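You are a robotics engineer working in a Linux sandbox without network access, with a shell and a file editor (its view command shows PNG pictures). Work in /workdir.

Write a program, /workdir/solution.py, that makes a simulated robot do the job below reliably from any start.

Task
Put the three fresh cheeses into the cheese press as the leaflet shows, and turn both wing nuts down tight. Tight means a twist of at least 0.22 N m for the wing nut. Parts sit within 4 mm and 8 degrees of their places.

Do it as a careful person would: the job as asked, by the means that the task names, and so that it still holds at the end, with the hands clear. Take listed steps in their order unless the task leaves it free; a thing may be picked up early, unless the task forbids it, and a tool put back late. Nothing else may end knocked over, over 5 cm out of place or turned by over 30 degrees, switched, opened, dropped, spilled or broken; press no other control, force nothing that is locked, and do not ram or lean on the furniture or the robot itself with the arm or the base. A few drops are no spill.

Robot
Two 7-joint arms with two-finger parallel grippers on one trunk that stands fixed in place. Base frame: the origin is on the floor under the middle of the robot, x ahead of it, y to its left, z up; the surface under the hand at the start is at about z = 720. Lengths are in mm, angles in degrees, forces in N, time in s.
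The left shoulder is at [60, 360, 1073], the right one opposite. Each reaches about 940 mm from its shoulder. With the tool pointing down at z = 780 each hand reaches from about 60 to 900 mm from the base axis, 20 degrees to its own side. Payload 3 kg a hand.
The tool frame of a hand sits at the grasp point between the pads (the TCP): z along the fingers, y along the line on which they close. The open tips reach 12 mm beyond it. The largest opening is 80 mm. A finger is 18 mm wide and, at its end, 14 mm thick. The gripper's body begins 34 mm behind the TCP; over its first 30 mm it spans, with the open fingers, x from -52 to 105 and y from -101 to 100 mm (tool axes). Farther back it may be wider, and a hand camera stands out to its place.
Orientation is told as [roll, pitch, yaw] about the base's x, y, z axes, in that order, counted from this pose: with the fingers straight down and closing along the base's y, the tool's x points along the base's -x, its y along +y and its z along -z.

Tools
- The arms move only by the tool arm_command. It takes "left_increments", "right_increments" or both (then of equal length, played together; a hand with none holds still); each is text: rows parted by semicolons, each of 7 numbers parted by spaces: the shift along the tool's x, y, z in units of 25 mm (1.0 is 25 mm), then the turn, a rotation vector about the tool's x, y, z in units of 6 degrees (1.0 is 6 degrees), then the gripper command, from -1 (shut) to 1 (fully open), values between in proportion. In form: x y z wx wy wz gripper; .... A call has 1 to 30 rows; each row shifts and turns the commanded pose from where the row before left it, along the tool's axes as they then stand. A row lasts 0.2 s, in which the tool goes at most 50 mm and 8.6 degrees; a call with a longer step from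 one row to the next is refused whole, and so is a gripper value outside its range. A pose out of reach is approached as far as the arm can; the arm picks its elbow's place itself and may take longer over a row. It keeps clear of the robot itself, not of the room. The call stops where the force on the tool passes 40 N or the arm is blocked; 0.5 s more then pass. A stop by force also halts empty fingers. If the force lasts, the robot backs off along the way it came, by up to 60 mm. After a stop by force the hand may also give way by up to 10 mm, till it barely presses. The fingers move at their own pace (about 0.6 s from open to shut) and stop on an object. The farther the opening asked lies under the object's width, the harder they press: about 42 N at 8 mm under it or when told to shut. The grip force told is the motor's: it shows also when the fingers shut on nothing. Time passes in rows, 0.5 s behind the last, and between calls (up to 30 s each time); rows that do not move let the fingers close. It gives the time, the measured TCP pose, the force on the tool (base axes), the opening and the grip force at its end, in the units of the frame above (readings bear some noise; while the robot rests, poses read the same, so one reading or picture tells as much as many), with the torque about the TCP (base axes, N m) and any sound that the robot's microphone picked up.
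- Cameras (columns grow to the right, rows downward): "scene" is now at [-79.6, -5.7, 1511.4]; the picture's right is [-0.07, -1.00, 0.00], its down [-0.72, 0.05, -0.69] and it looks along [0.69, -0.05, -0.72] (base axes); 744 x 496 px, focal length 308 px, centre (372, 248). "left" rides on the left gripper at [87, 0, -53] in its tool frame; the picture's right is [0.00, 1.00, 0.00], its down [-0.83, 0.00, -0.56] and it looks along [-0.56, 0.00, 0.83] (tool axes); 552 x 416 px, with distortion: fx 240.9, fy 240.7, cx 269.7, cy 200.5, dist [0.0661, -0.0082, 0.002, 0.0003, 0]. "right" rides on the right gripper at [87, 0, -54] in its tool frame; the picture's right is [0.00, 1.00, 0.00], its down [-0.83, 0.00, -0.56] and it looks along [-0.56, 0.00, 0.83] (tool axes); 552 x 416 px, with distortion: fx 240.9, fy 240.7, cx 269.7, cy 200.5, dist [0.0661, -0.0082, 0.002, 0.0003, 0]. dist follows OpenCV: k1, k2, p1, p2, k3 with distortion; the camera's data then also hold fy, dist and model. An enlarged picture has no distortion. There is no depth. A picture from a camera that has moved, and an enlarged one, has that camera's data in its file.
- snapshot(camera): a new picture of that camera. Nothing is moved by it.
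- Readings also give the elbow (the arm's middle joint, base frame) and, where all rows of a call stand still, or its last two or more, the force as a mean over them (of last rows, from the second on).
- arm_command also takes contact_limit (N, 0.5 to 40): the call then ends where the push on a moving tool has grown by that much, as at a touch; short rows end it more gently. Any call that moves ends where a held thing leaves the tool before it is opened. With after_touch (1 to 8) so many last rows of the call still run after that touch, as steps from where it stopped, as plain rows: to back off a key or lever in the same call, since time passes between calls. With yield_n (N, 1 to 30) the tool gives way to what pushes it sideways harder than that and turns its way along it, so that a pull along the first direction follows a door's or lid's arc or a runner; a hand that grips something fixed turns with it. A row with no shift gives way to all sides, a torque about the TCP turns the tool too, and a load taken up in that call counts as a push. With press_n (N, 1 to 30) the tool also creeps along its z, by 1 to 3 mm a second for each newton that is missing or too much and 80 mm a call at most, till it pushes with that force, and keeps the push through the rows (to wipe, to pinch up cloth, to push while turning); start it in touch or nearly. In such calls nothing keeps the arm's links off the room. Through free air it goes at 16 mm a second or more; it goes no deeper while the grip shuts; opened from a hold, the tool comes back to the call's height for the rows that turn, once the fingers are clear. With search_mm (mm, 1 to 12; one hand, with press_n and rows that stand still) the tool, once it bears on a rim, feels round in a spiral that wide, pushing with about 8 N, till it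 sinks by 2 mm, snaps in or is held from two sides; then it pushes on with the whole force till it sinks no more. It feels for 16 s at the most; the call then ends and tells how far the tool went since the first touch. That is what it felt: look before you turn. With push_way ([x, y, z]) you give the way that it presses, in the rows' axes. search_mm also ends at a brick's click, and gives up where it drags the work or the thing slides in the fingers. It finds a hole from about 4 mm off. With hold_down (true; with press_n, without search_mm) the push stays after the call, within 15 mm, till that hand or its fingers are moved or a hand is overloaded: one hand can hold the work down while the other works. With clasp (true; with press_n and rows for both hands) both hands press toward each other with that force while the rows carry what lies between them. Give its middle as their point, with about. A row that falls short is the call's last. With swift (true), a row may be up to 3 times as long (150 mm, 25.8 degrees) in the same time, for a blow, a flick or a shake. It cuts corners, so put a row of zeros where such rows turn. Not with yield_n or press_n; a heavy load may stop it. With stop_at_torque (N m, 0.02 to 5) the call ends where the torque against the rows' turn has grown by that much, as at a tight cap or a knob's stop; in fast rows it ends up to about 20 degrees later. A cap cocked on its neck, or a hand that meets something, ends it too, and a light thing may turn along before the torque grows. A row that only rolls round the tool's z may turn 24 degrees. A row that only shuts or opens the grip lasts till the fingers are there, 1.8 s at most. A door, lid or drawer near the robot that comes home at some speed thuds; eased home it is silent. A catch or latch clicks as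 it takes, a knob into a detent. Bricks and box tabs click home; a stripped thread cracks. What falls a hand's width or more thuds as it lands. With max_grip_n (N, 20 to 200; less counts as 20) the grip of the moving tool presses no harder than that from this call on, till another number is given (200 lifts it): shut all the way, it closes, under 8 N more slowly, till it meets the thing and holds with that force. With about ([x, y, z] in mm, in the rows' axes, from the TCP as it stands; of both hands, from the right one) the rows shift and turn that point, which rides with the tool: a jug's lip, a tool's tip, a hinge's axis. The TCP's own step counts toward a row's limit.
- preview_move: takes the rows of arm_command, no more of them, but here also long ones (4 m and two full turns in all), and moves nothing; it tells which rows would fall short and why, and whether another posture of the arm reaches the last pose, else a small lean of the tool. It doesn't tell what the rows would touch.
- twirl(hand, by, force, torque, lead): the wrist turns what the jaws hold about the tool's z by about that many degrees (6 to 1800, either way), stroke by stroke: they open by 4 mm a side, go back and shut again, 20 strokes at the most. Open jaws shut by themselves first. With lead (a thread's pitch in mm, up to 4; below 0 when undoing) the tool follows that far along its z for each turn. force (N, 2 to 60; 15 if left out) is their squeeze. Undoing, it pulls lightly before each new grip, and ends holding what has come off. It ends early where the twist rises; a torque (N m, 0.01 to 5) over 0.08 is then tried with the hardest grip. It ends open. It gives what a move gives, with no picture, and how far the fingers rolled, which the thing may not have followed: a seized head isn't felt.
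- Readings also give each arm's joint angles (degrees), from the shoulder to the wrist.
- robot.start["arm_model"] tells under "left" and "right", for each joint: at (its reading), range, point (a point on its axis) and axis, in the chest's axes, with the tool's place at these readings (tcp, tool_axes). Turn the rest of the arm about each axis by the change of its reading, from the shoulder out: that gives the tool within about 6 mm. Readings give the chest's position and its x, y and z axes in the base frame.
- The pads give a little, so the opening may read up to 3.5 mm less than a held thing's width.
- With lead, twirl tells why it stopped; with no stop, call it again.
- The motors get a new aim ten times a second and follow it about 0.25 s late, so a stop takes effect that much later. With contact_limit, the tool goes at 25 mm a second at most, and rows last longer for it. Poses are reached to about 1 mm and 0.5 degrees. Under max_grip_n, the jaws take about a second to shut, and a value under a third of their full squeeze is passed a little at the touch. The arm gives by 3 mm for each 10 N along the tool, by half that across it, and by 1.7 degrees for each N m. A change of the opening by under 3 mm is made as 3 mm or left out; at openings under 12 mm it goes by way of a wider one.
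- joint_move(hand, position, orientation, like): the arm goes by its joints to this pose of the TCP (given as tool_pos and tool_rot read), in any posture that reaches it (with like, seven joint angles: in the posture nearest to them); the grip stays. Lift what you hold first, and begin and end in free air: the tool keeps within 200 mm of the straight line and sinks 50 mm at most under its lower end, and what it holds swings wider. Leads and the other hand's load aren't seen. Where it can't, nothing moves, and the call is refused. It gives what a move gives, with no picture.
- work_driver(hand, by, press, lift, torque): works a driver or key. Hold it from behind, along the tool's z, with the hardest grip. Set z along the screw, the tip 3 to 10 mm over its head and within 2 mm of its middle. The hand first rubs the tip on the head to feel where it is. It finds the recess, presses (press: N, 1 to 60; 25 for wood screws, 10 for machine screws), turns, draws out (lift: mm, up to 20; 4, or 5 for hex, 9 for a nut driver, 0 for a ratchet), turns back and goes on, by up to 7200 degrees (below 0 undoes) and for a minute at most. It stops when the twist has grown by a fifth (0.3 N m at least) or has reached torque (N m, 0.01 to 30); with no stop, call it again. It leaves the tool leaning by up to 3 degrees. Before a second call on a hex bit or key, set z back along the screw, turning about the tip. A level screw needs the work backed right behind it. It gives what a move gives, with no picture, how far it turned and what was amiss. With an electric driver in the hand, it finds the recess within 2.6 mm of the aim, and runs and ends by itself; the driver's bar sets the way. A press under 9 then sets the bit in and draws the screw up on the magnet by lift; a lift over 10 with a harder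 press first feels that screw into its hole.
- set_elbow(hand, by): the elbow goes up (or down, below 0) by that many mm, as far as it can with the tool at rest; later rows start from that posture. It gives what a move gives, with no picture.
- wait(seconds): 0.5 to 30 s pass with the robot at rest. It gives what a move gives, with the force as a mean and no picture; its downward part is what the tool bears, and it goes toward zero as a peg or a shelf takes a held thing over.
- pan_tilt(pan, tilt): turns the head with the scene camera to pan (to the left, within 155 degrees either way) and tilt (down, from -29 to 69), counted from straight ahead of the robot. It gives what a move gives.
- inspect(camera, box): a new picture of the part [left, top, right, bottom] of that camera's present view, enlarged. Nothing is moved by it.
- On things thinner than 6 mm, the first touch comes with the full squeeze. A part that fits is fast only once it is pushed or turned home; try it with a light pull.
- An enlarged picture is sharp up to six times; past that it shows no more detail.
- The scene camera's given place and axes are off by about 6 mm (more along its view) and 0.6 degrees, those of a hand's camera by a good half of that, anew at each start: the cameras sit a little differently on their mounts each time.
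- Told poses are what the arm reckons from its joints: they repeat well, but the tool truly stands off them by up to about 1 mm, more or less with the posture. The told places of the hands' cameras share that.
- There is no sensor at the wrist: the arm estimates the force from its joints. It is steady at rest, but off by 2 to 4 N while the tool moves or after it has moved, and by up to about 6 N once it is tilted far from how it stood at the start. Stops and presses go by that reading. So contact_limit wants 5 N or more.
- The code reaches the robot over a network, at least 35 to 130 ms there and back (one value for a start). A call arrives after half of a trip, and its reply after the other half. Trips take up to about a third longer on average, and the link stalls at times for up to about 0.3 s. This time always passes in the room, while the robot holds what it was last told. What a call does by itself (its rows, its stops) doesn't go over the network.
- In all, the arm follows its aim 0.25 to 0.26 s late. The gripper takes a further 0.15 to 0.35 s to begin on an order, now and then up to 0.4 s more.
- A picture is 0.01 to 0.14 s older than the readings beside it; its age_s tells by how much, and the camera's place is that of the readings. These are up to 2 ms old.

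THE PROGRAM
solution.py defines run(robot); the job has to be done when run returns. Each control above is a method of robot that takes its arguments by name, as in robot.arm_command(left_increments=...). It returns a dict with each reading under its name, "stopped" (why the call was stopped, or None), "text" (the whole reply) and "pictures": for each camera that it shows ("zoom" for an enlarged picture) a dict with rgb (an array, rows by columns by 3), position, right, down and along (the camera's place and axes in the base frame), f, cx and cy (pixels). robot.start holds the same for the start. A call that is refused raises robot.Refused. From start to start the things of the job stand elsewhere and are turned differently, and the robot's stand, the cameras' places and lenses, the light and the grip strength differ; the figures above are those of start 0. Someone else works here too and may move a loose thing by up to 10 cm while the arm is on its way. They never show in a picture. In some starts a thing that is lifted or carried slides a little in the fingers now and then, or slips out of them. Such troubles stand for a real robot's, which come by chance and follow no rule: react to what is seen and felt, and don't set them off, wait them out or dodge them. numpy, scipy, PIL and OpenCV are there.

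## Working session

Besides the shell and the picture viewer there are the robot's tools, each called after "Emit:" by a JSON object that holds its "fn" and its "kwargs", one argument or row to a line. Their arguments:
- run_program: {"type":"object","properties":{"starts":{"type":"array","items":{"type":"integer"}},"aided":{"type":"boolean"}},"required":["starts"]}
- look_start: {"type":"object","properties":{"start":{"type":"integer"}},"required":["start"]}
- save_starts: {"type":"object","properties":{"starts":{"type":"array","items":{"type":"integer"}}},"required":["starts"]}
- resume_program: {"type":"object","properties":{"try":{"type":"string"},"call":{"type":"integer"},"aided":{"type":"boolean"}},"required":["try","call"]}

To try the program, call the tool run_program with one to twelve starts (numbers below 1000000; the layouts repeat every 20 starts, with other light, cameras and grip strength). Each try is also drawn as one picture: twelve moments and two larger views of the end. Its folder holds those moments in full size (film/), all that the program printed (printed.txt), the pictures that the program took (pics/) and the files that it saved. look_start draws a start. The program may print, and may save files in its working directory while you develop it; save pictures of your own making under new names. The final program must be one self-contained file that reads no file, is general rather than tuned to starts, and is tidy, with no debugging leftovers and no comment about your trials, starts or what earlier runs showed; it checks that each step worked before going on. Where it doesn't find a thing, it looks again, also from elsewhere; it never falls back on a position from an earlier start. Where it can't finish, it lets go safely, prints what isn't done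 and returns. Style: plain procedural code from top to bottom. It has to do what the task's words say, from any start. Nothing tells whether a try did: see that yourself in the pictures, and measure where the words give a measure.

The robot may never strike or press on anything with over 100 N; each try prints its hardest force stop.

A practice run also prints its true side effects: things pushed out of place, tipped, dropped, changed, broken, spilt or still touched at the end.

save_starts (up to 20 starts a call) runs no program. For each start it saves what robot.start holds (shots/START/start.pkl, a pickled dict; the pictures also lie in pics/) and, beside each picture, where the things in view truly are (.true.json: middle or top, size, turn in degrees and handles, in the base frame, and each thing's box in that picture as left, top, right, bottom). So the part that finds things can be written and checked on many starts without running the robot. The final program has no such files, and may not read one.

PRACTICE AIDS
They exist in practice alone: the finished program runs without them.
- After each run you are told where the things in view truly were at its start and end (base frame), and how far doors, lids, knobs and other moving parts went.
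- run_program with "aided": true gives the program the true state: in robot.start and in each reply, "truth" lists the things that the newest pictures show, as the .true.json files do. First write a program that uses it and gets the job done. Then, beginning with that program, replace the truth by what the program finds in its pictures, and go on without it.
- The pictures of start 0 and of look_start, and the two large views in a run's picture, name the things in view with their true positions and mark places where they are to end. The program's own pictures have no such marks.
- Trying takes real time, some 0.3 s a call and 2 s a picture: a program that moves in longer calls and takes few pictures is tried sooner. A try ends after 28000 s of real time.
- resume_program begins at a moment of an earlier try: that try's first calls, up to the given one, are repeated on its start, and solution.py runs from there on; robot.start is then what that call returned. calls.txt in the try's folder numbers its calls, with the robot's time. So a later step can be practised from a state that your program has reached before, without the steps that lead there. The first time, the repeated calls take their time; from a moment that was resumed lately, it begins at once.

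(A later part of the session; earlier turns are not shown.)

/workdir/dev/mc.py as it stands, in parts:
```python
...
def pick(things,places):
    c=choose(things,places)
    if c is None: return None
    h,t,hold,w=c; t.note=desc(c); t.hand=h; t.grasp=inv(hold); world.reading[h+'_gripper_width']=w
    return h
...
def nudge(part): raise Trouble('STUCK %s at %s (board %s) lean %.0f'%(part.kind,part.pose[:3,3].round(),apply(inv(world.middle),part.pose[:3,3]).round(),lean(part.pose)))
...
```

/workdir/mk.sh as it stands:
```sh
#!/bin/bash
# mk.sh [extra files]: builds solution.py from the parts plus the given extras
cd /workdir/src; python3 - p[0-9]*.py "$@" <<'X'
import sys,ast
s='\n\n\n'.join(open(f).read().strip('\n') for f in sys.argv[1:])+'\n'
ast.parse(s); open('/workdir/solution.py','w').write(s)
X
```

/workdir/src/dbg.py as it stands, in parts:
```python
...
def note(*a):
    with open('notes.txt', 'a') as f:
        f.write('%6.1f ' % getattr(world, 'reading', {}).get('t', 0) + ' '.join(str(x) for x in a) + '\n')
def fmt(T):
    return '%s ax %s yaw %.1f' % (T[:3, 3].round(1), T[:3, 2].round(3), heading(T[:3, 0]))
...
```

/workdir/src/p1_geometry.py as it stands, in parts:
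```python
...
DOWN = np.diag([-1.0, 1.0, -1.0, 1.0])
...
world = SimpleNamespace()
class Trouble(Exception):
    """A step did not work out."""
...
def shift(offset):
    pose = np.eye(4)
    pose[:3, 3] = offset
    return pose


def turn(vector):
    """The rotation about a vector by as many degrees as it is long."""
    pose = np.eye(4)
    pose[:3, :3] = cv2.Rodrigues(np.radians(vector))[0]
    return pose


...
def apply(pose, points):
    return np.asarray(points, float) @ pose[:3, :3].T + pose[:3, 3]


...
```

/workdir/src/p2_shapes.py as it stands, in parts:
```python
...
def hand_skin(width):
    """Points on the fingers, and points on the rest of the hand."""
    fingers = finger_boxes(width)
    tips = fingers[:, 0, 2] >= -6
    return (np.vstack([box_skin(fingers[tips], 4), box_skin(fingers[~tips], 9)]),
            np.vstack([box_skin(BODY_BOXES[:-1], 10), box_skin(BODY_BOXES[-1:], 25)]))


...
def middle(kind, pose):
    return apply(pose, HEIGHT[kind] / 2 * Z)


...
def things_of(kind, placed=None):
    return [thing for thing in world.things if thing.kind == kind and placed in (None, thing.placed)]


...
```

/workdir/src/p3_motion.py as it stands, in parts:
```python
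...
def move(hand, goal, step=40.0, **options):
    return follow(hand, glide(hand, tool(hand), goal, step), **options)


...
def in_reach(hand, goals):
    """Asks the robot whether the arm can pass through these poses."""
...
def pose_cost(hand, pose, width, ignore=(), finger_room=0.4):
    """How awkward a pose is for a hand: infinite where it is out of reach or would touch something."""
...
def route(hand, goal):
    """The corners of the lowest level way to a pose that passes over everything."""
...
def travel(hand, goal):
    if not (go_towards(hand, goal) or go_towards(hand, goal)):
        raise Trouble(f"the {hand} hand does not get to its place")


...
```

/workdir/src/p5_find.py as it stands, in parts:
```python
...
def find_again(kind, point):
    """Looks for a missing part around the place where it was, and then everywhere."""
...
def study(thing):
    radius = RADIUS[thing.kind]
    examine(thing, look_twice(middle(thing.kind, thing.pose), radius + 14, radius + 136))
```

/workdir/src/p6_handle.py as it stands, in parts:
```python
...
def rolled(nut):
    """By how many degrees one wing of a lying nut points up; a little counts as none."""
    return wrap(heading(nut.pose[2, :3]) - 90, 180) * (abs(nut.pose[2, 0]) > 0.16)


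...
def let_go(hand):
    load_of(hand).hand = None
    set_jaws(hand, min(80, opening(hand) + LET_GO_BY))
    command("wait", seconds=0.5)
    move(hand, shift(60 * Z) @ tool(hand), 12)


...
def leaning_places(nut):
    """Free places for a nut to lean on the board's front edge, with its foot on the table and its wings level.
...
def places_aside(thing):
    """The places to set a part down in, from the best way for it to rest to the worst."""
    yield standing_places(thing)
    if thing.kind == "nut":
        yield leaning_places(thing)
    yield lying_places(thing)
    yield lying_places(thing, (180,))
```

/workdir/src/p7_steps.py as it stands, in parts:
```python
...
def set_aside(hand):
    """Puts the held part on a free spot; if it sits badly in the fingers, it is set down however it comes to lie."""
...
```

```bash
cd /workdir && pkill -f mc.py; grep -c . dev/mc.out; grep FAIL dev/mc.out; cat > src/e_far.py <<'X'
def stage_nut():
    rng=np.random.default_rng(int(abs(world.robot.start['left_tool_pos'][0]*10)+world.reading['t']*100))
    nut=min(things_of('nut'),key=lambda n:abs(n.pose[1,3]+330))
    hand=None
    for nut in sorted(things_of('nut'),key=lambda n:-n.pose[2,3]):
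        study(nut)
        hand=pick([nut],leaning_places(nut))
        if hand: break
    if not hand: raise Trouble('no pick')
    x=max(132,885-world.middle[0,3]); opts=[]
    flip=180*rng.integers(2)
    for y in rng.permutation([-240,-270,-300,-330]):
        for swing in (28,34,40):
            for yaw in (90,-90):
                spot=apply(world.middle,(x,y,0))
                pose=turn(-swing*Y)@turn(yaw*Z)@DOWN
                if (pose@nut.grasp)[0,2]*(1 if flip else -1)<0: continue
                pose=shift(spot-middle('nut',pose@nut.grasp))@pose
                pose=shift((world.table+7-apply(pose,hand_skin(30)[0])[:,2].min())*Z)@pose
                if np.isfinite(pose_cost(hand,pose,24,[nut])): opts.append(pose)
    for pose in opts:
        if in_reach(hand,route(hand,pose)):
            travel(hand,shift(20*Z)@pose); move(hand,pose,3,contact_limit=7); let_go(hand); break
    else: note('NO STAGE'); set_aside(hand)
    world.staged=nut.pose[:3,3].copy()
    world.things=[t for t in world.things if t is not nut]
    world.lost_at=world.staged
    find_again('nut',world.staged)
def get_nut():
    part=min(things_of('nut'),key=lambda n:norm(n.pose[:3,3]-world.staged))
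    study(part)
    note('FAR NUT',fmt(part.pose),'board',apply(inv(world.middle),middle('nut',part.pose)).round(),'roll %.0f'%rolled(part))
    hand=next(filter(None,(pick([part],places) for places in places_aside(part))),None)
    if hand is None:
        nudge(part); raise Trouble('NO PUSH')
    set_aside(hand); note('GOT IT')
def plan():
    return [('ready',get_ready),('parts',find_parts),('stage',stage_nut),('get',get_nut)]
X
./mk.sh dbg.py e_m.py e_far.py
```

```text
58
(10, 11) FAIL nut: STUCK nut at [ 887. -349.  729.] (board [ 128. -237.    9.]) lean 90 | beam(r w33 sw6)>0 nut(r w11 sw18)>81 nut(r w40 sw26)>33
(4, 11) FAIL nut: STUCK nut at [ 897. -329.  729.] (board [ 128. -237.    9.]) lean 90 | beam(r w33 sw6)>0 nut(r w11 sw18)>81 nut(r w40 sw26)>33
(8, 11) FAIL nut: STUCK nut at [ 864. -256.  729.] (board [ 128. -237.    9.]) lean 90 | beam(l w33 sw6)>0 nut(r w11 sw18)>81 nut(r w40 sw26)>33
(10, 1) FAIL nut: STUCK nut at [ 872. -374.  729.] (board [ 113. -262.    9.]) lean 90 | beam(r w33 sw6)>0 nut(r w11 sw19)>81 nut(r w40 sw26)>33
```

Emit:
{"fn": "run_program", "kwargs": {
  "starts": [210,230,250,270,224,244,264,284,200,220,208,228],
  "aided": true
}}

```text
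start 210: the program ran to its end; ended at 211 s after 133 calls; force stops 0; side effects: none; picture: runs/061_start210/film.png
truly, at the start (base frame, mm): press bed middle [816.0, -109.0, 802.0], turned -92.0 degrees; cheese mould middle [779.0, 199.0, 761.0], turned 3.0 degrees; fresh cheese middle [754.0, -328.0, 752.0], turned -89.0 degrees; wooden follower middle [693.0, 200.0, 751.0], turned -7.0 degrees; cheese mould middle [910.0, 147.0, 756.0], turned 178.0 degrees; fresh cheese middle [745.0, -417.0, 752.0], turned -172.0 degrees; wooden follower middle [908.0, 293.0, 747.0], turned 21.0 degrees; cheese mould middle [721.0, 316.0, 761.0], turned 26.0 degrees; fresh cheese middle [665.0, -461.0, 752.0], turned 169.0 degrees; wooden follower middle [639.0, 122.0, 746.0], turned -4.0 degrees; press beam middle [694.0, -105.0, 751.0], turned -92.0 degrees; wing nut middle [674.0, -549.0, 729.0], turned -46.0 degrees; wing nut middle [849.0, -306.0, 739.0], turned -40.0 degrees; draining board middle [766.0, -107.0, 731.0], turned -92.0 degrees
truly, at the end (base frame, mm): press bed middle [816.0, -109.0, 802.0], turned -92.0 degrees; cheese mould middle [779.0, 199.0, 761.0], turned 3.0 degrees; fresh cheese middle [754.0, -328.0, 752.0], turned -89.0 degrees; wooden follower middle [693.0, 200.0, 751.0], turned -7.0 degrees; cheese mould middle [911.0, 147.0, 756.0], turned 178.0 degrees; fresh cheese middle [745.0, -417.0, 752.0], turned -172.0 degrees; wooden follower middle [908.0, 293.0, 747.0], turned 21.0 degrees; cheese mould middle [721.0, 316.0, 761.0], turned 26.0 degrees; fresh cheese middle [665.0, -461.0, 752.0], turned 169.0 degrees; wooden follower middle [639.0, 122.0, 746.0], turned -4.0 degrees; press beam middle [694.0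, -105.0, 751.0], turned -92.0 degrees; wing nut middle [674.0, -549.0, 729.0], turned -46.0 degrees; wing nut middle [614.0, -44.0, 731.0], turned 89.0 degrees; wrapped cheese middle [645.0, -770.0, 740.0], turned -94.0 degrees
The press is filled and both nuts are tight.

start 230: the program ran to its end; ended at 307 s after 182 calls; force stops 1, the hardest at 40 N; side effects: none; picture: runs/061_start230/film.png
truly, at the start (base frame, mm): press bed middle [816.0, -108.0, 802.0], turned -92.0 degrees; cheese mould middle [779.0, 199.0, 761.0], turned 3.0 degrees; fresh cheese middle [754.0, -328.0, 752.0], turned -89.0 degrees; wooden follower middle [693.0, 201.0, 751.0], turned -7.0 degrees; cheese mould middle [910.0, 148.0, 756.0], turned 178.0 degrees; fresh cheese middle [745.0, -416.0, 752.0], turned -172.0 degrees; wooden follower middle [908.0, 294.0, 747.0], turned 21.0 degrees; cheese mould middle [721.0, 316.0, 761.0], turned 26.0 degrees; fresh cheese middle [665.0, -461.0, 752.0], turned 169.0 degrees; wooden follower middle [639.0, 122.0, 746.0], turned -4.0 degrees; press beam middle [694.0, -105.0, 751.0], turned -92.0 degrees; wing nut middle [674.0, -549.0, 729.0], turned -46.0 degrees; wing nut middle [849.0, -306.0, 739.0], turned -40.0 degrees; draining board middle [766.0, -107.0, 731.0], turned -92.0 degrees
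truly, at the end (base frame, mm): press bed middle [816.0, -108.0, 802.0], turned -92.0 degrees; cheese mould middle [779.0, 199.0, 761.0], turned 3.0 degrees; fresh cheese middle [754.0, -328.0, 752.0], turned -89.0 degrees; wooden follower middle [693.0, 201.0, 751.0], turned -7.0 degrees; cheese mould middle [911.0, 148.0, 756.0], turned 178.0 degrees; fresh cheese middle [745.0, -416.0, 752.0], turned -172.0 degrees; wooden follower middle [908.0, 294.0, 747.0], turned 21.0 degrees; cheese mould middle [721.0, 316.0, 761.0], turned 26.0 degrees; fresh cheese middle [666.0, -461.0, 752.0], turned 169.0 degrees; wooden follower middle [639.0, 122.0, 746.0], turned -4.0 degrees; press beam middle [694.0, -105.0, 751.0], turned -92.0 degrees; wing nut middle [640.0, -304.0, 731.0], turned 87.0 degrees; wrapped cheese middle [645.0, -770.0, 740.0], turned -94.0 degrees
stage: a nut is not where it was
get: the nut has slipped out of the right hand
The press is filled and both nuts are tight.

start 250: the program ran to its end; ended at 217 s after 134 calls; force stops 0; side effects: none; picture: runs/061_start250/film.png
truly, at the start (base frame, mm): press bed middle [816.0, -109.0, 802.0], turned -92.0 degrees; cheese mould middle [779.0, 199.0, 761.0], turned 3.0 degrees; fresh cheese middle [754.0, -328.0, 752.0], turned -89.0 degrees; wooden follower middle [693.0, 200.0, 751.0], turned -7.0 degrees; cheese mould middle [910.0, 147.0, 756.0], turned 178.0 degrees; fresh cheese middle [745.0, -417.0, 752.0], turned -172.0 degrees; wooden follower middle [908.0, 293.0, 747.0], turned 21.0 degrees; cheese mould middle [721.0, 316.0, 761.0], turned 26.0 degrees; fresh cheese middle [665.0, -461.0, 752.0], turned 169.0 degrees; wooden follower middle [639.0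, 122.0, 746.0], turned -4.0 degrees; press beam middle [694.0, -105.0, 751.0], turned -92.0 degrees; wing nut middle [674.0, -549.0, 729.0], turned -46.0 degrees; wing nut middle [849.0, -306.0, 739.0], turned -40.0 degrees; draining board middle [766.0, -107.0, 731.0], turned -92.0 degrees
truly, at the end (base frame, mm): press bed middle [816.0, -109.0, 802.0], turned -92.0 degrees; cheese mould middle [779.0, 199.0, 761.0], turned 3.0 degrees; fresh cheese middle [754.0, -328.0, 752.0], turned -89.0 degrees; wooden follower middle [693.0, 200.0, 751.0], turned -7.0 degrees; cheese mould middle [911.0, 147.0, 756.0], turned 178.0 degrees; fresh cheese middle [745.0, -417.0, 752.0], turned -172.0 degrees; wooden follower middle [908.0, 293.0, 747.0], turned 21.0 degrees; cheese mould middle [721.0, 316.0, 761.0], turned 26.0 degrees; fresh cheese middle [665.0, -461.0, 752.0], turned 169.0 degrees; wooden follower middle [639.0, 122.0, 746.0], turned -4.0 degrees; press beam middle [694.0, -105.0, 751.0], turned -92.0 degrees; wing nut middle [674.0, -549.0, 729.0], turned -46.0 degrees; wing nut middle [610.0, -3.0, 728.0], turned -90.0 degrees; wrapped cheese middle [645.0, -770.0, 740.0], turned -94.0 degrees
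The press is filled and both nuts are tight.

start 270: the program ran to its end; ended at 252 s after 169 calls; force stops 1, the hardest at 40 N; side effects: none; picture: runs/061_start270/film.png
truly, at the start (base frame, mm): press bed middle [816.0, -109.0, 802.0], turned -92.0 degrees; cheese mould middle [779.0, 199.0, 761.0], turned 3.0 degrees; fresh cheese middle [754.0, -328.0, 752.0], turned -89.0 degrees; wooden follower middle [693.0, 200.0, 751.0], turned -7.0 degrees; cheese mould middle [910.0, 147.0, 756.0], turned 178.0 degrees; fresh cheese middle [745.0, -417.0, 752.0], turned -172.0 degrees; wooden follower middle [908.0, 293.0, 747.0], turned 21.0 degrees; cheese mould middle [721.0, 316.0, 761.0], turned 26.0 degrees; fresh cheese middle [665.0, -461.0, 752.0], turned 169.0 degrees; wooden follower middle [639.0, 122.0, 746.0], turned -4.0 degrees; press beam middle [694.0, -105.0, 751.0], turned -92.0 degrees; wing nut middle [674.0, -549.0, 729.0], turned -46.0 degrees; wing nut middle [849.0, -306.0, 739.0], turned -40.0 degrees; draining board middle [766.0, -107.0, 731.0], turned -92.0 degrees
truly, at the end (base frame, mm): press bed middle [816.0, -109.0, 802.0], turned -92.0 degrees; cheese mould middle [779.0, 199.0, 761.0], turned 3.0 degrees; fresh cheese middle [754.0, -328.0, 752.0], turned -89.0 degrees; wooden follower middle [693.0, 200.0, 751.0], turned -7.0 degrees; cheese mould middle [911.0, 147.0, 756.0], turned 178.0 degrees; fresh cheese middle [745.0, -417.0, 752.0], turned -172.0 degrees; wooden follower middle [908.0, 293.0, 747.0], turned 21.0 degrees; cheese mould middle [721.0, 316.0, 761.0], turned 26.0 degrees; fresh cheese middle [665.0, -461.0, 752.0], turned 169.0 degrees; wooden follower middle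 [639.0, 122.0, 746.0], turned -4.0 degrees; press beam middle [694.0, -105.0, 751.0], turned -92.0 degrees; wing nut middle [674.0, -549.0, 729.0], turned -46.0 degrees; wing nut middle [639.0, -305.0, 731.0], turned 86.0 degrees; wrapped cheese middle [645.0, -770.0, 740.0], turned -94.0 degrees
stage: the nut has slipped out of the right hand
The press is filled and both nuts are tight.

start 224: the program ran to its end; ended at 212 s after 132 calls; force stops 0; side effects: none; picture: runs/061_start224/film.png
truly, at the start (base frame, mm): press bed middle [820.0, -90.0, 802.0], turned -90.0 degrees; cheese mould middle [699.0, 136.0, 761.0], turned -179.0 degrees; fresh cheese middle [700.0, -286.0, 752.0], turned 36.0 degrees; wooden follower middle [638.0, 38.0, 746.0], turned -2.0 degrees; cheese mould middle [795.0, 159.0, 761.0], turned 125.0 degrees; fresh cheese middle [798.0, -530.0, 746.0], turned -32.0 degrees; wooden follower middle [901.0, 153.0, 747.0], turned -51.0 degrees; cheese mould middle [745.0, 359.0, 756.0], turned 12.0 degrees; fresh cheese middle [712.0, -369.0, 752.0], turned 22.0 degrees; wooden follower middle [832.0, 345.0, 748.0], turned 34.0 degrees; press beam middle [698.0, -90.0, 751.0], turned -90.0 degrees; wing nut middle [636.0, -504.0, 729.0], turned 95.0 degrees; wing nut middle [783.0, -363.0, 739.0], turned 16.0 degrees; draining board middle [770.0, -90.0, 731.0], turned -90.0 degrees
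truly, at the end (base frame, mm): press bed middle [820.0, -90.0, 802.0], turned -90.0 degrees; cheese mould middle [699.0, 136.0, 761.0], turned -179.0 degrees; fresh cheese middle [700.0, -286.0, 752.0], turned 36.0 degrees; wooden follower middle [637.0, 38.0, 746.0], turned -2.0 degrees; cheese mould middle [795.0, 159.0, 761.0], turned 125.0 degrees; fresh cheese middle [798.0, -530.0, 746.0], turned -32.0 degrees; wooden follower middle [901.0, 153.0, 746.0], turned -51.0 degrees; cheese mould middle [745.0, 359.0, 756.0], turned 12.0 degrees; fresh cheese middle [712.0, -369.0, 752.0], turned 22.0 degrees; wooden follower middle [832.0, 345.0, 748.0], turned 34.0 degrees; press beam middle [698.0, -90.0, 751.0], turned -90.0 degrees; wing nut middle [617.0, 189.0, 731.0], turned 90.0 degrees; wing nut middle [780.0, -364.0, 739.0], turned 16.0 degrees; wrapped cheese middle [645.0, -770.0, 740.0], turned -94.0 degrees
The press is filled and both nuts are tight.

start 244: the program ran to its end; ended at 212 s after 134 calls; force stops 0; side effects: none; picture: runs/061_start244/film.png
truly, at the start (base frame, mm): press bed middle [820.0, -90.0, 802.0], turned -90.0 degrees; cheese mould middle [699.0, 136.0, 761.0], turned -179.0 degrees; fresh cheese middle [700.0, -286.0, 752.0], turned 36.0 degrees; wooden follower middle [638.0, 38.0, 746.0], turned -2.0 degrees; cheese mould middle [795.0, 159.0, 761.0], turned 125.0 degrees; fresh cheese middle [798.0, -530.0, 746.0], turned -32.0 degrees; wooden follower middle [901.0, 153.0, 747.0], turned -51.0 degrees; cheese mould middle [745.0, 359.0, 756.0], turned 12.0 degrees; fresh cheese middle [712.0, -369.0, 752.0], turned 22.0 degrees; wooden follower middle [832.0, 345.0, 748.0], turned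 34.0 degrees; press beam middle [698.0, -90.0, 751.0], turned -90.0 degrees; wing nut middle [636.0, -504.0, 729.0], turned 95.0 degrees; wing nut middle [783.0, -363.0, 739.0], turned 16.0 degrees; draining board middle [770.0, -90.0, 731.0], turned -90.0 degrees
truly, at the end (base frame, mm): press bed middle [820.0, -90.0, 802.0], turned -90.0 degrees; cheese mould middle [699.0, 136.0, 761.0], turned -179.0 degrees; fresh cheese middle [700.0, -286.0, 752.0], turned 36.0 degrees; wooden follower middle [637.0, 38.0, 746.0], turned -2.0 degrees; cheese mould middle [795.0, 159.0, 761.0], turned 125.0 degrees; fresh cheese middle [798.0, -530.0, 746.0], turned -32.0 degrees; wooden follower middle [901.0, 153.0, 746.0], turned -51.0 degrees; cheese mould middle [745.0, 359.0, 756.0], turned 12.0 degrees; fresh cheese middle [712.0, -369.0, 752.0], turned 22.0 degrees; wooden follower middle [832.0, 345.0, 748.0], turned 34.0 degrees; press beam middle [698.0, -90.0, 751.0], turned -90.0 degrees; wing nut middle [618.0, 189.0, 731.0], turned 88.0 degrees; wing nut middle [780.0, -364.0, 739.0], turned 16.0 degrees; wrapped cheese middle [645.0, -770.0, 740.0], turned -94.0 degrees
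The press is filled and both nuts are tight.

start 264: the program ran to its end; ended at 221 s after 134 calls; force stops 0; side effects: none; picture: runs/061_start264/film.png
truly, at the start (base frame, mm): press bed middle [820.0, -90.0, 802.0], turned -90.0 degrees; cheese mould middle [699.0, 136.0, 761.0], turned -179.0 degrees; fresh cheese middle [700.0, -286.0, 752.0], turned 36.0 degrees; wooden follower middle [638.0, 38.0, 746.0], turned -2.0 degrees; cheese mould middle [795.0, 159.0, 761.0], turned 125.0 degrees; fresh cheese middle [798.0, -530.0, 746.0], turned -32.0 degrees; wooden follower middle [901.0, 153.0, 747.0], turned -51.0 degrees; cheese mould middle [745.0, 359.0, 756.0], turned 12.0 degrees; fresh cheese middle [712.0, -369.0, 752.0], turned 22.0 degrees; wooden follower middle [832.0, 345.0, 748.0], turned 34.0 degrees; press beam middle [698.0, -90.0, 751.0], turned -90.0 degrees; wing nut middle [636.0, -504.0, 729.0], turned 95.0 degrees; wing nut middle [783.0, -363.0, 739.0], turned 16.0 degrees; draining board middle [770.0, -90.0, 731.0], turned -90.0 degrees
truly, at the end (base frame, mm): press bed middle [820.0, -90.0, 802.0], turned -90.0 degrees; cheese mould middle [699.0, 136.0, 761.0], turned -179.0 degrees; fresh cheese middle [700.0, -286.0, 752.0], turned 36.0 degrees; wooden follower middle [637.0, 38.0, 746.0], turned -2.0 degrees; cheese mould middle [795.0, 159.0, 761.0], turned 125.0 degrees; fresh cheese middle [798.0, -530.0, 746.0], turned -32.0 degrees; wooden follower middle [901.0, 153.0, 746.0], turned -51.0 degrees; cheese mould middle [745.0, 359.0, 756.0], turned 12.0 degrees; fresh cheese middle [712.0, -369.0, 752.0], turned 22.0 degrees; wooden follower middle [832.0, 345.0, 748.0], turned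 34.0 degrees; press beam middle [698.0, -90.0, 751.0], turned -90.0 degrees; wing nut middle [619.0, 230.0, 731.0], turned 90.0 degrees; wing nut middle [780.0, -364.0, 739.0], turned 16.0 degrees; wrapped cheese middle [645.0, -770.0, 740.0], turned -94.0 degrees
The press is filled and both nuts are tight.

start 284: the program ran to its end; ended at 225 s after 134 calls; force stops 0; side effects: none; picture: runs/061_start284/film.png
truly, at the start (base frame, mm): press bed middle [820.0, -90.0, 802.0], turned -90.0 degrees; cheese mould middle [699.0, 136.0, 761.0], turned -179.0 degrees; fresh cheese middle [700.0, -286.0, 752.0], turned 36.0 degrees; wooden follower middle [638.0, 38.0, 746.0], turned -2.0 degrees; cheese mould middle [795.0, 159.0, 761.0], turned 125.0 degrees; fresh cheese middle [798.0, -530.0, 746.0], turned -32.0 degrees; wooden follower middle [901.0, 153.0, 747.0], turned -51.0 degrees; cheese mould middle [745.0, 359.0, 756.0], turned 12.0 degrees; fresh cheese middle [712.0, -369.0, 752.0], turned 22.0 degrees; wooden follower middle [832.0, 345.0, 748.0], turned 34.0 degrees; press beam middle [698.0, -90.0, 751.0], turned -90.0 degrees; wing nut middle [636.0, -504.0, 729.0], turned 95.0 degrees; wing nut middle [783.0, -363.0, 739.0], turned 16.0 degrees; draining board middle [770.0, -90.0, 731.0], turned -90.0 degrees
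truly, at the end (base frame, mm): press bed middle [820.0, -90.0, 802.0], turned -90.0 degrees; cheese mould middle [699.0, 136.0, 761.0], turned -179.0 degrees; fresh cheese middle [700.0, -286.0, 752.0], turned 36.0 degrees; wooden follower middle [637.0, 38.0, 746.0], turned -2.0 degrees; cheese mould middle [795.0, 159.0, 761.0], turned 125.0 degrees; fresh cheese middle [798.0, -530.0, 746.0], turned -32.0 degrees; wooden follower middle [901.0, 153.0, 746.0], turned -51.0 degrees; cheese mould middle [745.0, 359.0, 756.0], turned 12.0 degrees; fresh cheese middle [712.0, -369.0, 752.0], turned 22.0 degrees; wooden follower middle [832.0, 345.0, 748.0], turned 34.0 degrees; press beam middle [698.0, -90.0, 751.0], turned -90.0 degrees; wing nut middle [636.0, -504.0, 729.0], turned 95.0 degrees; wing nut middle [615.0, 190.0, 731.0], turned 93.0 degrees; wrapped cheese middle [645.0, -770.0, 740.0], turned -94.0 degrees
The press is filled and both nuts are tight.

start 200: the program ran to its end; ended at 257 s after 168 calls; force stops 0; side effects: none; picture: runs/061_start200/film.png
truly, at the start (base frame, mm): press bed middle [801.0, -42.0, 802.0], turned 88.0 degrees; cheese mould middle [678.0, 165.0, 761.0], turned -90.0 degrees; fresh cheese middle [718.0, -280.0, 752.0], turned -79.0 degrees; wooden follower middle [753.0, 192.0, 751.0], turned -100.0 degrees; cheese mould middle [678.0, 255.0, 761.0], turned -90.0 degrees; fresh cheese middle [817.0, -484.0, 746.0], turned 15.0 degrees; wooden follower middle [831.0, 253.0, 751.0], turned -169.0 degrees; cheese mould middle [612.0, 408.0, 756.0], turned 75.0 degrees; fresh cheese middle [791.0, -363.0, 750.0], turned -157.0 degrees; wooden follower middle [757.0, 399.0, 747.0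], turned 70.0 degrees; press beam middle [663.0, -45.0, 751.0], turned -90.0 degrees; wing nut middle [615.0, -334.0, 729.0], turned -179.0 degrees; wing nut middle [674.0, -477.0, 731.0], turned -177.0 degrees; draining board middle [735.0, -45.0, 731.0], turned -90.0 degrees
truly, at the end (base frame, mm): press bed middle [801.0, -42.0, 802.0], turned 88.0 degrees; cheese mould middle [679.0, 165.0, 761.0], turned -90.0 degrees; fresh cheese middle [718.0, -280.0, 752.0], turned -79.0 degrees; wooden follower middle [753.0, 192.0, 751.0], turned -100.0 degrees; cheese mould middle [678.0, 255.0, 761.0], turned -90.0 degrees; fresh cheese middle [817.0, -484.0, 746.0], turned 15.0 degrees; wooden follower middle [831.0, 253.0, 751.0], turned -169.0 degrees; cheese mould middle [612.0, 408.0, 756.0], turned 75.0 degrees; fresh cheese middle [791.0, -363.0, 750.0], turned -157.0 degrees; wooden follower middle [757.0, 399.0, 747.0], turned 70.0 degrees; press beam middle [663.0, -45.0, 751.0], turned -90.0 degrees; wing nut middle [618.0, -367.0, 731.0], turned 90.0 degrees; wing nut middle [674.0, -477.0, 731.0], turned -177.0 degrees; wrapped cheese middle [595.0, -720.0, 740.0], turned -94.0 degrees; pasta box middle [690.0, -740.0, 750.0], turned -87.0 degrees
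get: the nut has slipped out of the right hand
The press is filled and both nuts are tight.

start 220: the program ran to its end; ended at 216 s after 130 calls; force stops 0; side effects: none; picture: runs/061_start220/film.png
truly, at the start (base frame, mm): press bed middle [801.0, -42.0, 802.0], turned 88.0 degrees; cheese mould middle [678.0, 165.0, 761.0], turned -90.0 degrees; fresh cheese middle [718.0, -280.0, 752.0], turned -79.0 degrees; wooden follower middle [753.0, 192.0, 751.0], turned -100.0 degrees; cheese mould middle [678.0, 255.0, 761.0], turned -90.0 degrees; fresh cheese middle [817.0, -484.0, 746.0], turned 15.0 degrees; wooden follower middle [831.0, 253.0, 751.0], turned -169.0 degrees; cheese mould middle [612.0, 408.0, 756.0], turned 75.0 degrees; fresh cheese middle [791.0, -363.0, 750.0], turned -157.0 degrees; wooden follower middle [757.0, 399.0, 747.0], turned 70.0 degrees; press beam middle [663.0, -45.0, 751.0], turned -90.0 degrees; wing nut middle [615.0, -334.0, 729.0], turned -179.0 degrees; wing nut middle [674.0, -477.0, 731.0], turned -177.0 degrees; draining board middle [735.0, -45.0, 731.0], turned -90.0 degrees
truly, at the end (base frame, mm): press bed middle [801.0, -42.0, 802.0], turned 88.0 degrees; cheese mould middle [678.0, 165.0, 761.0], turned -90.0 degrees; fresh cheese middle [718.0, -280.0, 752.0], turned -79.0 degrees; wooden follower middle [753.0, 192.0, 751.0], turned -100.0 degrees; cheese mould middle [678.0, 255.0, 761.0], turned -90.0 degrees; fresh cheese middle [817.0, -484.0, 746.0], turned 15.0 degrees; wooden follower middle [831.0, 253.0, 751.0], turned -169.0 degrees; cheese mould middle [612.0, 408.0, 756.0], turned 75.0 degrees; fresh cheese middle [791.0, -363.0, 750.0], turned -157.0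 degrees; wooden follower middle [757.0, 399.0, 747.0], turned 70.0 degrees; press beam middle [663.0, -45.0, 751.0], turned -90.0 degrees; wing nut middle [615.0, -334.0, 729.0], turned -179.0 degrees; wing nut middle [582.0, -47.0, 731.0], turned 88.0 degrees; wrapped cheese middle [595.0, -720.0, 740.0], turned -94.0 degrees; pasta box middle [690.0, -740.0, 750.0], turned -87.0 degrees
The press is filled and both nuts are tight.

start 208: the program ran to its end; ended at 215 s after 135 calls; force stops 0; side effects: none; picture: runs/061_start208/film.png
truly, at the start (base frame, mm): press bed middle [782.0, -20.0, 802.0], turned -89.0 degrees; cheese mould middle [858.0, 399.0, 756.0], turned -2.0 degrees; fresh cheese middle [635.0, -350.0, 752.0], turned -55.0 degrees; wooden follower middle [646.0, 186.0, 751.0], turned 118.0 degrees; cheese mould middle [863.0, 181.0, 756.0], turned 71.0 degrees; fresh cheese middle [801.0, -272.0, 750.0], turned 12.0 degrees; wooden follower middle [775.0, 280.0, 751.0], turned -89.0 degrees; cheese mould middle [683.0, 386.0, 761.0], turned -126.0 degrees; fresh cheese middle [816.0, -466.0, 745.0], turned 16.0 degrees; wooden follower middle [641.0, 269.0, 751.0], turned -59.0 degrees; press beam middle [660.0, -23.0, 751.0], turned -89.0 degrees; wing nut middle [705.0, -377.0, 741.0], turned 115.0 degrees; wing nut middle [711.0, -305.0, 741.0], turned -52.0 degrees; draining board middle [732.0, -21.0, 731.0], turned -89.0 degrees
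truly, at the end (base frame, mm): press bed middle [782.0, -20.0, 802.0], turned -89.0 degrees; cheese mould middle [858.0, 399.0, 756.0], turned -2.0 degrees; fresh cheese middle [635.0, -350.0, 752.0], turned -55.0 degrees; wooden follower middle [646.0, 186.0, 751.0], turned 118.0 degrees; cheese mould middle [863.0, 181.0, 756.0], turned 71.0 degrees; fresh cheese middle [801.0, -272.0, 750.0], turned 12.0 degrees; wooden follower middle [775.0, 280.0, 751.0], turned -89.0 degrees; cheese mould middle [683.0, 386.0, 761.0], turned -126.0 degrees; fresh cheese middle [816.0, -467.0, 745.0], turned 16.0 degrees; wooden follower middle [641.0, 269.0, 751.0], turned -59.0 degrees; press beam middle [660.0, -23.0, 751.0], turned -89.0 degrees; wing nut middle [616.0, -224.0, 731.0], turned 91.0 degrees; wing nut middle [711.0, -305.0, 741.0], turned -52.0 degrees; wrapped cheese middle [595.0, -720.0, 740.0], turned -94.0 degrees; pasta box middle [690.0, -740.0, 750.0], turned -87.0 degrees
The press is filled and both nuts are tight.

start 228: the program ran to its end; ended at 205 s after 137 calls; force stops 0; side effects: none; picture: runs/061_start228/film.png
truly, at the start (base frame, mm): press bed middle [782.0, -21.0, 802.0], turned -89.0 degrees; cheese mould middle [858.0, 398.0, 756.0], turned -2.0 degrees; fresh cheese middle [635.0, -350.0, 752.0], turned -55.0 degrees; wooden follower middle [646.0, 185.0, 751.0], turned 118.0 degrees; cheese mould middle [863.0, 180.0, 756.0], turned 71.0 degrees; fresh cheese middle [800.0, -272.0, 750.0], turned 12.0 degrees; wooden follower middle [775.0, 279.0, 751.0], turned -89.0 degrees; cheese mould middle [683.0, 385.0, 761.0], turned -126.0 degrees; fresh cheese middle [816.0, -467.0, 745.0],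 turned 16.0 degrees; wooden follower middle [641.0, 268.0, 751.0], turned -59.0 degrees; press beam middle [660.0, -23.0, 751.0], turned -89.0 degrees; wing nut middle [705.0, -378.0, 741.0], turned 115.0 degrees; wing nut middle [711.0, -306.0, 741.0], turned -52.0 degrees; draining board middle [732.0, -22.0, 731.0], turned -89.0 degrees
truly, at the end (base frame, mm): press bed middle [782.0, -21.0, 802.0], turned -89.0 degrees; cheese mould middle [858.0, 398.0, 756.0], turned -2.0 degrees; fresh cheese middle [635.0, -350.0, 752.0], turned -55.0 degrees; wooden follower middle [646.0, 185.0, 751.0], turned 118.0 degrees; cheese mould middle [864.0, 181.0, 756.0], turned 71.0 degrees; fresh cheese middle [801.0, -272.0, 750.0], turned 12.0 degrees; wooden follower middle [775.0, 279.0, 751.0], turned -89.0 degrees; cheese mould middle [683.0, 385.0, 761.0], turned -126.0 degrees; fresh cheese middle [816.0, -467.0, 745.0], turned 16.0 degrees; wooden follower middle [641.0, 268.0, 751.0], turned -59.0 degrees; press beam middle [660.0, -23.0, 751.0], turned -89.0 degrees; wing nut middle [616.0, -227.0, 731.0], turned 91.0 degrees; wing nut middle [711.0, -306.0, 741.0], turned -52.0 degrees; wrapped cheese middle [595.0, -720.0, 740.0], turned -94.0 degrees; pasta box middle [690.0, -740.0, 750.0], turned -87.0 degrees
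The press is filled and both nuts are tight.
```

```bash
cd /workdir; cp bak/solution_058.py solution.py; for d in runs/061*; do echo == $d; grep "FAR NUT\|NO STAGE\|GOT\|choose\|PRINT\|grip\|STOP" $d/notes.txt | grep -v "none cpu\|is filled" | cut -c1-170; done
```

```text
== runs/061_start200
 110.0 choose ->('board', 81) right nut at [ 615. -344.  729.] lean 90 hold [ 0. 15.  6.] 90 w 11 sw 1,-19 roll -46 cpu 34
 126.4 grip 10.6 33.7
 128.0 NO STAGE
 138.7   STOP arm_command stopped in row 12 (right hand): the force on the tool changed by as much as was asked; the commanded pose now 
 143.2   STOP arm_command stopped in row 2 (right hand): the force on the tool changed by as much as was asked; the commanded pose now l
 162.1 FAR NUT [ 606.6 -426.   728.9] ax [0.99 0.03 0.17] yaw 91.5 board [-120. -380.   11.] roll 0
 162.1 choose ->('board', 0) right nut at [ 607. -426.  729.] lean 81 hold [-0.  9. 13.] 55 w 40 sw -2,25 roll -37 cpu 45
 183.6 grip 40.7 33.7
 188.0   STOP arm_command stopped in row 6 (right hand): the held thing left the tool; the commanded pose is now the measured one
 188.0 PRINT get: the nut has slipped out of the right hand
 210.4 FAR NUT [ 609.5 -388.8  729. ] ax [0.9  0.42 0.05] yaw 114.0 board [-118. -339.   10.] roll 21
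 210.4 choose ->('board', 81) right nut at [ 610. -389.  729.] lean 87 hold [-3. 15.  6.] 90 w 11 sw -9,-7 roll 72 cpu 50
 230.9 grip 10.3 34.1
 240.3   STOP arm_command stopped in row 11 (right hand): the force on the tool changed by as much as was asked; the commanded pose now 
 244.7   STOP arm_command stopped in row 2 (right hand): the force on the tool changed by as much as was asked; the commanded pose now l
 249.2 GOT IT
== runs/061_start208
 116.7 choose ->('board', 81) right nut at [ 695. -382.  741.] lean 90 hold [-4. 15.  6.] 90 w 11 sw -4,-2 roll -108 cpu 37
 133.3 grip 10.2 36.9
 134.9 NO STAGE
 143.0   STOP arm_command stopped in row 12 (right hand): the force on the tool changed by as much as was asked; the commanded pose now 
 168.2 FAR NUT [ 604.9 -224.8  728.9] ax [0.99 0.01 0.17] yaw 90.4 board [-121. -200.   11.] roll 0
 168.2 choose ->('board', 81) right nut at [ 605. -225.  729.] lean 80 hold [ 0. 15.  6.] 90 w 11 sw -0,-10 roll 32 cpu 47
 192.8 grip 10.6 36.8
 200.9   STOP arm_command stopped in row 12 (right hand): the force on the tool changed by as much as was asked; the commanded pose now 
 210.1 GOT IT
== runs/061_start210
 106.8 choose ->('board', 81) right nut at [ 856. -298.  739.] lean 91 hold [ 0. 15.  7.] 86 w 11 sw 4,-3 roll -89 cpu 38
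 124.1 grip 10.6 34.0
 125.8 NO STAGE
 140.8   STOP arm_command stopped in row 10 (right hand): the force on the tool changed by as much as was asked; the commanded pose now 
 161.4 FAR NUT [ 626.9 -304.5  728.9] ax [ 0.99 -0.03  0.14] yaw 88.1 board [-121. -201.   10.] roll -0
 161.4 choose ->('board', 0) right nut at [ 627. -305.  729.] lean 82 hold [-0.  8.  9.] 78 w 40 sw 0,4 roll 128 cpu 47
 184.6 grip 40.7 34.9
 196.7 GOT IT
== runs/061_start220
 114.4 choose ->('board', 81) right nut at [ 676. -487.  729.] lean 80 hold [ 0. 15.  6.] 90 w 11 sw 10,1 roll -30 cpu 37
 132.6 grip 10.6 30.3
 134.2 NO STAGE
 145.1   STOP arm_command stopped in row 11 (right hand): the force on the tool changed by as much as was asked; the commanded pose now 
 166.4 FAR NUT [ 607.5 -424.8  728.9] ax [0.98 0.02 0.17] yaw 91.1 board [-122. -378.   11.] roll 0
 166.4 choose ->('board', 0) right nut at [ 608. -425.  729.] lean 80 hold [-0.  8. 13.] 55 w 40 sw -1,25 roll -37 cpu 45
 188.2 grip 40.6 32.0
 203.0 GOT IT
== runs/061_start224
 109.0 choose ->('board', 81) right nut at [ 625. -504.  729.] lean 90 hold [ 0. 15.  6.] 90 w 11 sw -0,-0 roll 65 cpu 37
 129.7 grip 10.6 32.1
 131.2 NO STAGE
 137.2   STOP arm_command stopped in row 11 (right hand): the force on the tool changed by as much as was asked; the commanded pose now 
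 160.2 FAR NUT [ 638.6 -472.   728.9] ax [0.98 0.03 0.18] yaw 91.7 board [-119. -381.   11.] roll 0
 160.2 choose ->('board', 0) right nut at [ 639. -472.  729.] lean 80 hold [-0.  8. 11.] 67 w 40 sw -2,13 roll 147 cpu 46
 185.8 grip 40.6 31.7
 204.0 GOT IT
== runs/061_start228
 112.1 choose ->('board', 81) right nut at [ 694. -382.  741.] lean 91 hold [-4. 15.  6.] 90 w 11 sw -4,-1 roll -108 cpu 37
 126.0 grip 10.4 20.9
 127.5 NO STAGE
 135.2   STOP arm_command stopped in row 13 (right hand): the force on the tool changed by as much as was asked; the commanded pose now 
 139.5   STOP arm_command stopped in row 2 (right hand): the force on the tool changed by as much as was asked; the commanded pose now l
 158.6 FAR NUT [ 604.6 -224.6  728.9] ax [0.99 0.03 0.16] yaw 91.8 board [-120. -201.   11.] roll 0
 158.6 choose ->('board', 81) right nut at [ 605. -225.  729.] lean 81 hold [ 0. 15.  6.] 90 w 11 sw 0,-9 roll 33 cpu 47
 182.4 grip 10.8 20.4
 189.4   STOP arm_command stopped in row 11 (right hand): the force on the tool changed by as much as was asked; the commanded pose now 
 197.6 GOT IT
== runs/061_start230
 117.0 choose ->('board', 81) right nut at [ 857. -298.  739.] lean 89 hold [ 0. 15.  7.] 86 w 11 sw 2,-2 roll 91 cpu 37
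 130.2 PRINT stage: a nut is not where it was
 157.2 choose ->('board', 81) right nut at [ 682. -541.  729.] lean 90 hold [-3. 15.  6.] 90 w 11 sw 6,6 roll -75 cpu 41
 173.6 grip 10.4 36.6
 175.2 NO STAGE
 189.7   STOP arm_command stopped in row 9 (right hand): the force on the tool changed by as much as was asked; the commanded pose now l
 213.3 FAR NUT [ 631.6 -303.9  728.8] ax [0.98 0.01 0.18] yaw 90.3 board [-117. -201.   11.] roll 0
 213.3 choose ->('board', 81) right nut at [ 632. -304.  729.] lean 79 hold [ 0. 15.  6.] 90 w 11 sw -1,-11 roll 40 cpu 53
 235.2   STOP arm_command stopped in row 1 (right hand): the force on the tool passed its limit at 40 N (the readings are from after the
 236.6 grip 10.9 21.3
 237.9   STOP arm_command stopped in row 5 (right hand): the held thing left the tool; the commanded pose is now the measured one
 237.9 PRINT get: the nut has slipped out of the right hand
 258.7 FAR NUT [ 632.7 -300.7  728.8] ax [0.98 0.01 0.2 ] yaw 90.7 board [-116. -197.   11.] roll 0
 258.7 choose ->('board', 81) right nut at [ 633. -301.  729.] lean 79 hold [ 0. 15.  6.] 90 w 11 sw -1,-11 roll 40 cpu 61
 283.0 grip 10.5 36.3
 290.6   STOP arm_command stopped in row 11 (right hand): the force on the tool changed by as much as was asked; the commanded pose now 
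 299.6 GOT IT
== runs/061_start244
 109.6 choose ->('board', 81) right nut at [ 625. -504.  729.] lean 90 hold [ 0. 15.  6.] 90 w 11 sw -0,0 roll 64 cpu 39
 129.1 grip 10.6 34.0
 130.7 NO STAGE
 136.5   STOP arm_command stopped in row 10 (right hand): the force on the tool changed by as much as was asked; the commanded pose now 
 159.2 FAR NUT [ 638.8 -471.4  728.8] ax [ 0.98 -0.02  0.19] yaw 88.8 board [-119. -381.   11.] roll 0
 159.2 choose ->('board', 0) right nut at [ 639. -471.  729.] lean 79 hold [-0.  7. 10.] 67 w 40 sw -0,12 roll 144 cpu 49
 183.3 grip 40.5 33.7
 202.6 GOT IT
== runs/061_start250
 108.2 choose ->('board', 81) right nut at [ 856. -297.  739.] lean 90 hold [ 0. 15.  7.] 86 w 11 sw 3,-2 roll -89 cpu 36
 126.0 grip 10.6 32.6
 127.5 NO STAGE
 142.7   STOP arm_command stopped in row 11 (right hand): the force on the tool changed by as much as was asked; the commanded pose now 
 146.9   STOP arm_command stopped in row 2 (right hand): the force on the tool changed by as much as was asked; the commanded pose now l
 164.2 FAR NUT [ 628.6 -303.   728.9] ax [ 0.99 -0.02  0.15] yaw 89.0 board [-120. -201.   11.] roll -0
 164.2 choose ->('board', 0) right nut at [ 629. -303.  729.] lean 81 hold [-0.  6.  9.] 78 w 40 sw 0,3 roll 128 cpu 48
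 189.6 grip 40.7 31.0
 208.5 GOT IT
== runs/061_start264
 112.8 choose ->('board', 81) right nut at [ 626. -505.  729.] lean 90 hold [ 0. 15.  6.] 90 w 11 sw -1,-0 roll 64 cpu 36
 133.5 grip 10.6 31.0
 135.1 NO STAGE
 141.7   STOP arm_command stopped in row 11 (right hand): the force on the tool changed by as much as was asked; the commanded pose now 
 146.6   STOP arm_command stopped in row 4 (right hand): the force on the tool changed by as much as was asked; the commanded pose now l
 164.7 FAR NUT [ 638.2 -471.1  728.9] ax [0.99 0.01 0.17] yaw 90.7 board [-121. -382.   11.] roll 0
 164.7 choose ->('board', 0) right nut at [ 638. -471.  729.] lean 80 hold [-0.  8. 11.] 67 w 40 sw -0,13 roll 146 cpu 45
 191.9 grip 40.6 30.8
 211.4 GOT IT
== runs/061_start270
 106.0 choose ->('board', 81) right nut at [ 857. -298.  739.] lean 89 hold [-3. 15.  6.] 90 w 11 sw -7,-7 roll -89 cpu 37
 122.9 grip 10.5 32.1
 124.5 NO STAGE
 135.0   STOP arm_command stopped in row 7 (right hand): the held thing left the tool; the commanded pose is now the measured one
 135.0 PRINT stage: the nut has slipped out of the right hand
 159.2 choose ->('board', 81) right nut at [ 649. -304.  743.] lean 114 hold [-3. 14.  1.] 106 w 11 sw 12,2 roll 11 cpu 46
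 178.4 grip 10.3 31.6
 180.0 NO STAGE
 186.9   STOP arm_command stopped in row 11 (right hand): the force on the tool changed by as much as was asked; the commanded pose now 
 208.2 FAR NUT [ 630.5 -304.2  728.9] ax [ 0.98 -0.04  0.17] yaw 87.8 board [-118. -202.   11.] roll -0
 208.2 choose ->('board', 81) right nut at [ 630. -304.  729.] lean 80 hold [ 0. 15.  6.] 90 w 11 sw 0,-10 roll 37 cpu 55
 229.0   STOP arm_command stopped in row 1 (right hand): the force on the tool passed its limit at 40 N (the readings are from after the
 230.4 grip 10.7 32.2
 237.3   STOP arm_command stopped in row 10 (right hand): the force on the tool changed by as much as was asked; the commanded pose now 
 245.9 GOT IT
== runs/061_start284
 115.8 choose ->('board', 81) right nut at [ 780. -353.  739.] lean 90 hold [ 0. 15.  6.] 90 w 11 sw -0,0 roll -29 cpu 41
 134.1 grip 10.4 30.7
 135.8 NO STAGE
 145.5   STOP arm_command stopped in row 10 (right hand): the force on the tool changed by as much as was asked; the commanded pose now 
 150.2   STOP arm_command stopped in row 2 (right hand): the force on the tool changed by as much as was asked; the commanded pose now l
 169.1 FAR NUT [ 637.7 -410.1  728.9] ax [ 0.99 -0.02  0.16] yaw 88.6 board [-122. -320.   11.] roll 0
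 169.1 choose ->('board', 0) right nut at [ 638. -410.  729.] lean 81 hold [-0.  7. 10.] 67 w 40 sw 0,14 roll 139 cpu 51
 194.9 grip 40.7 33.4
 214.6 GOT IT
```

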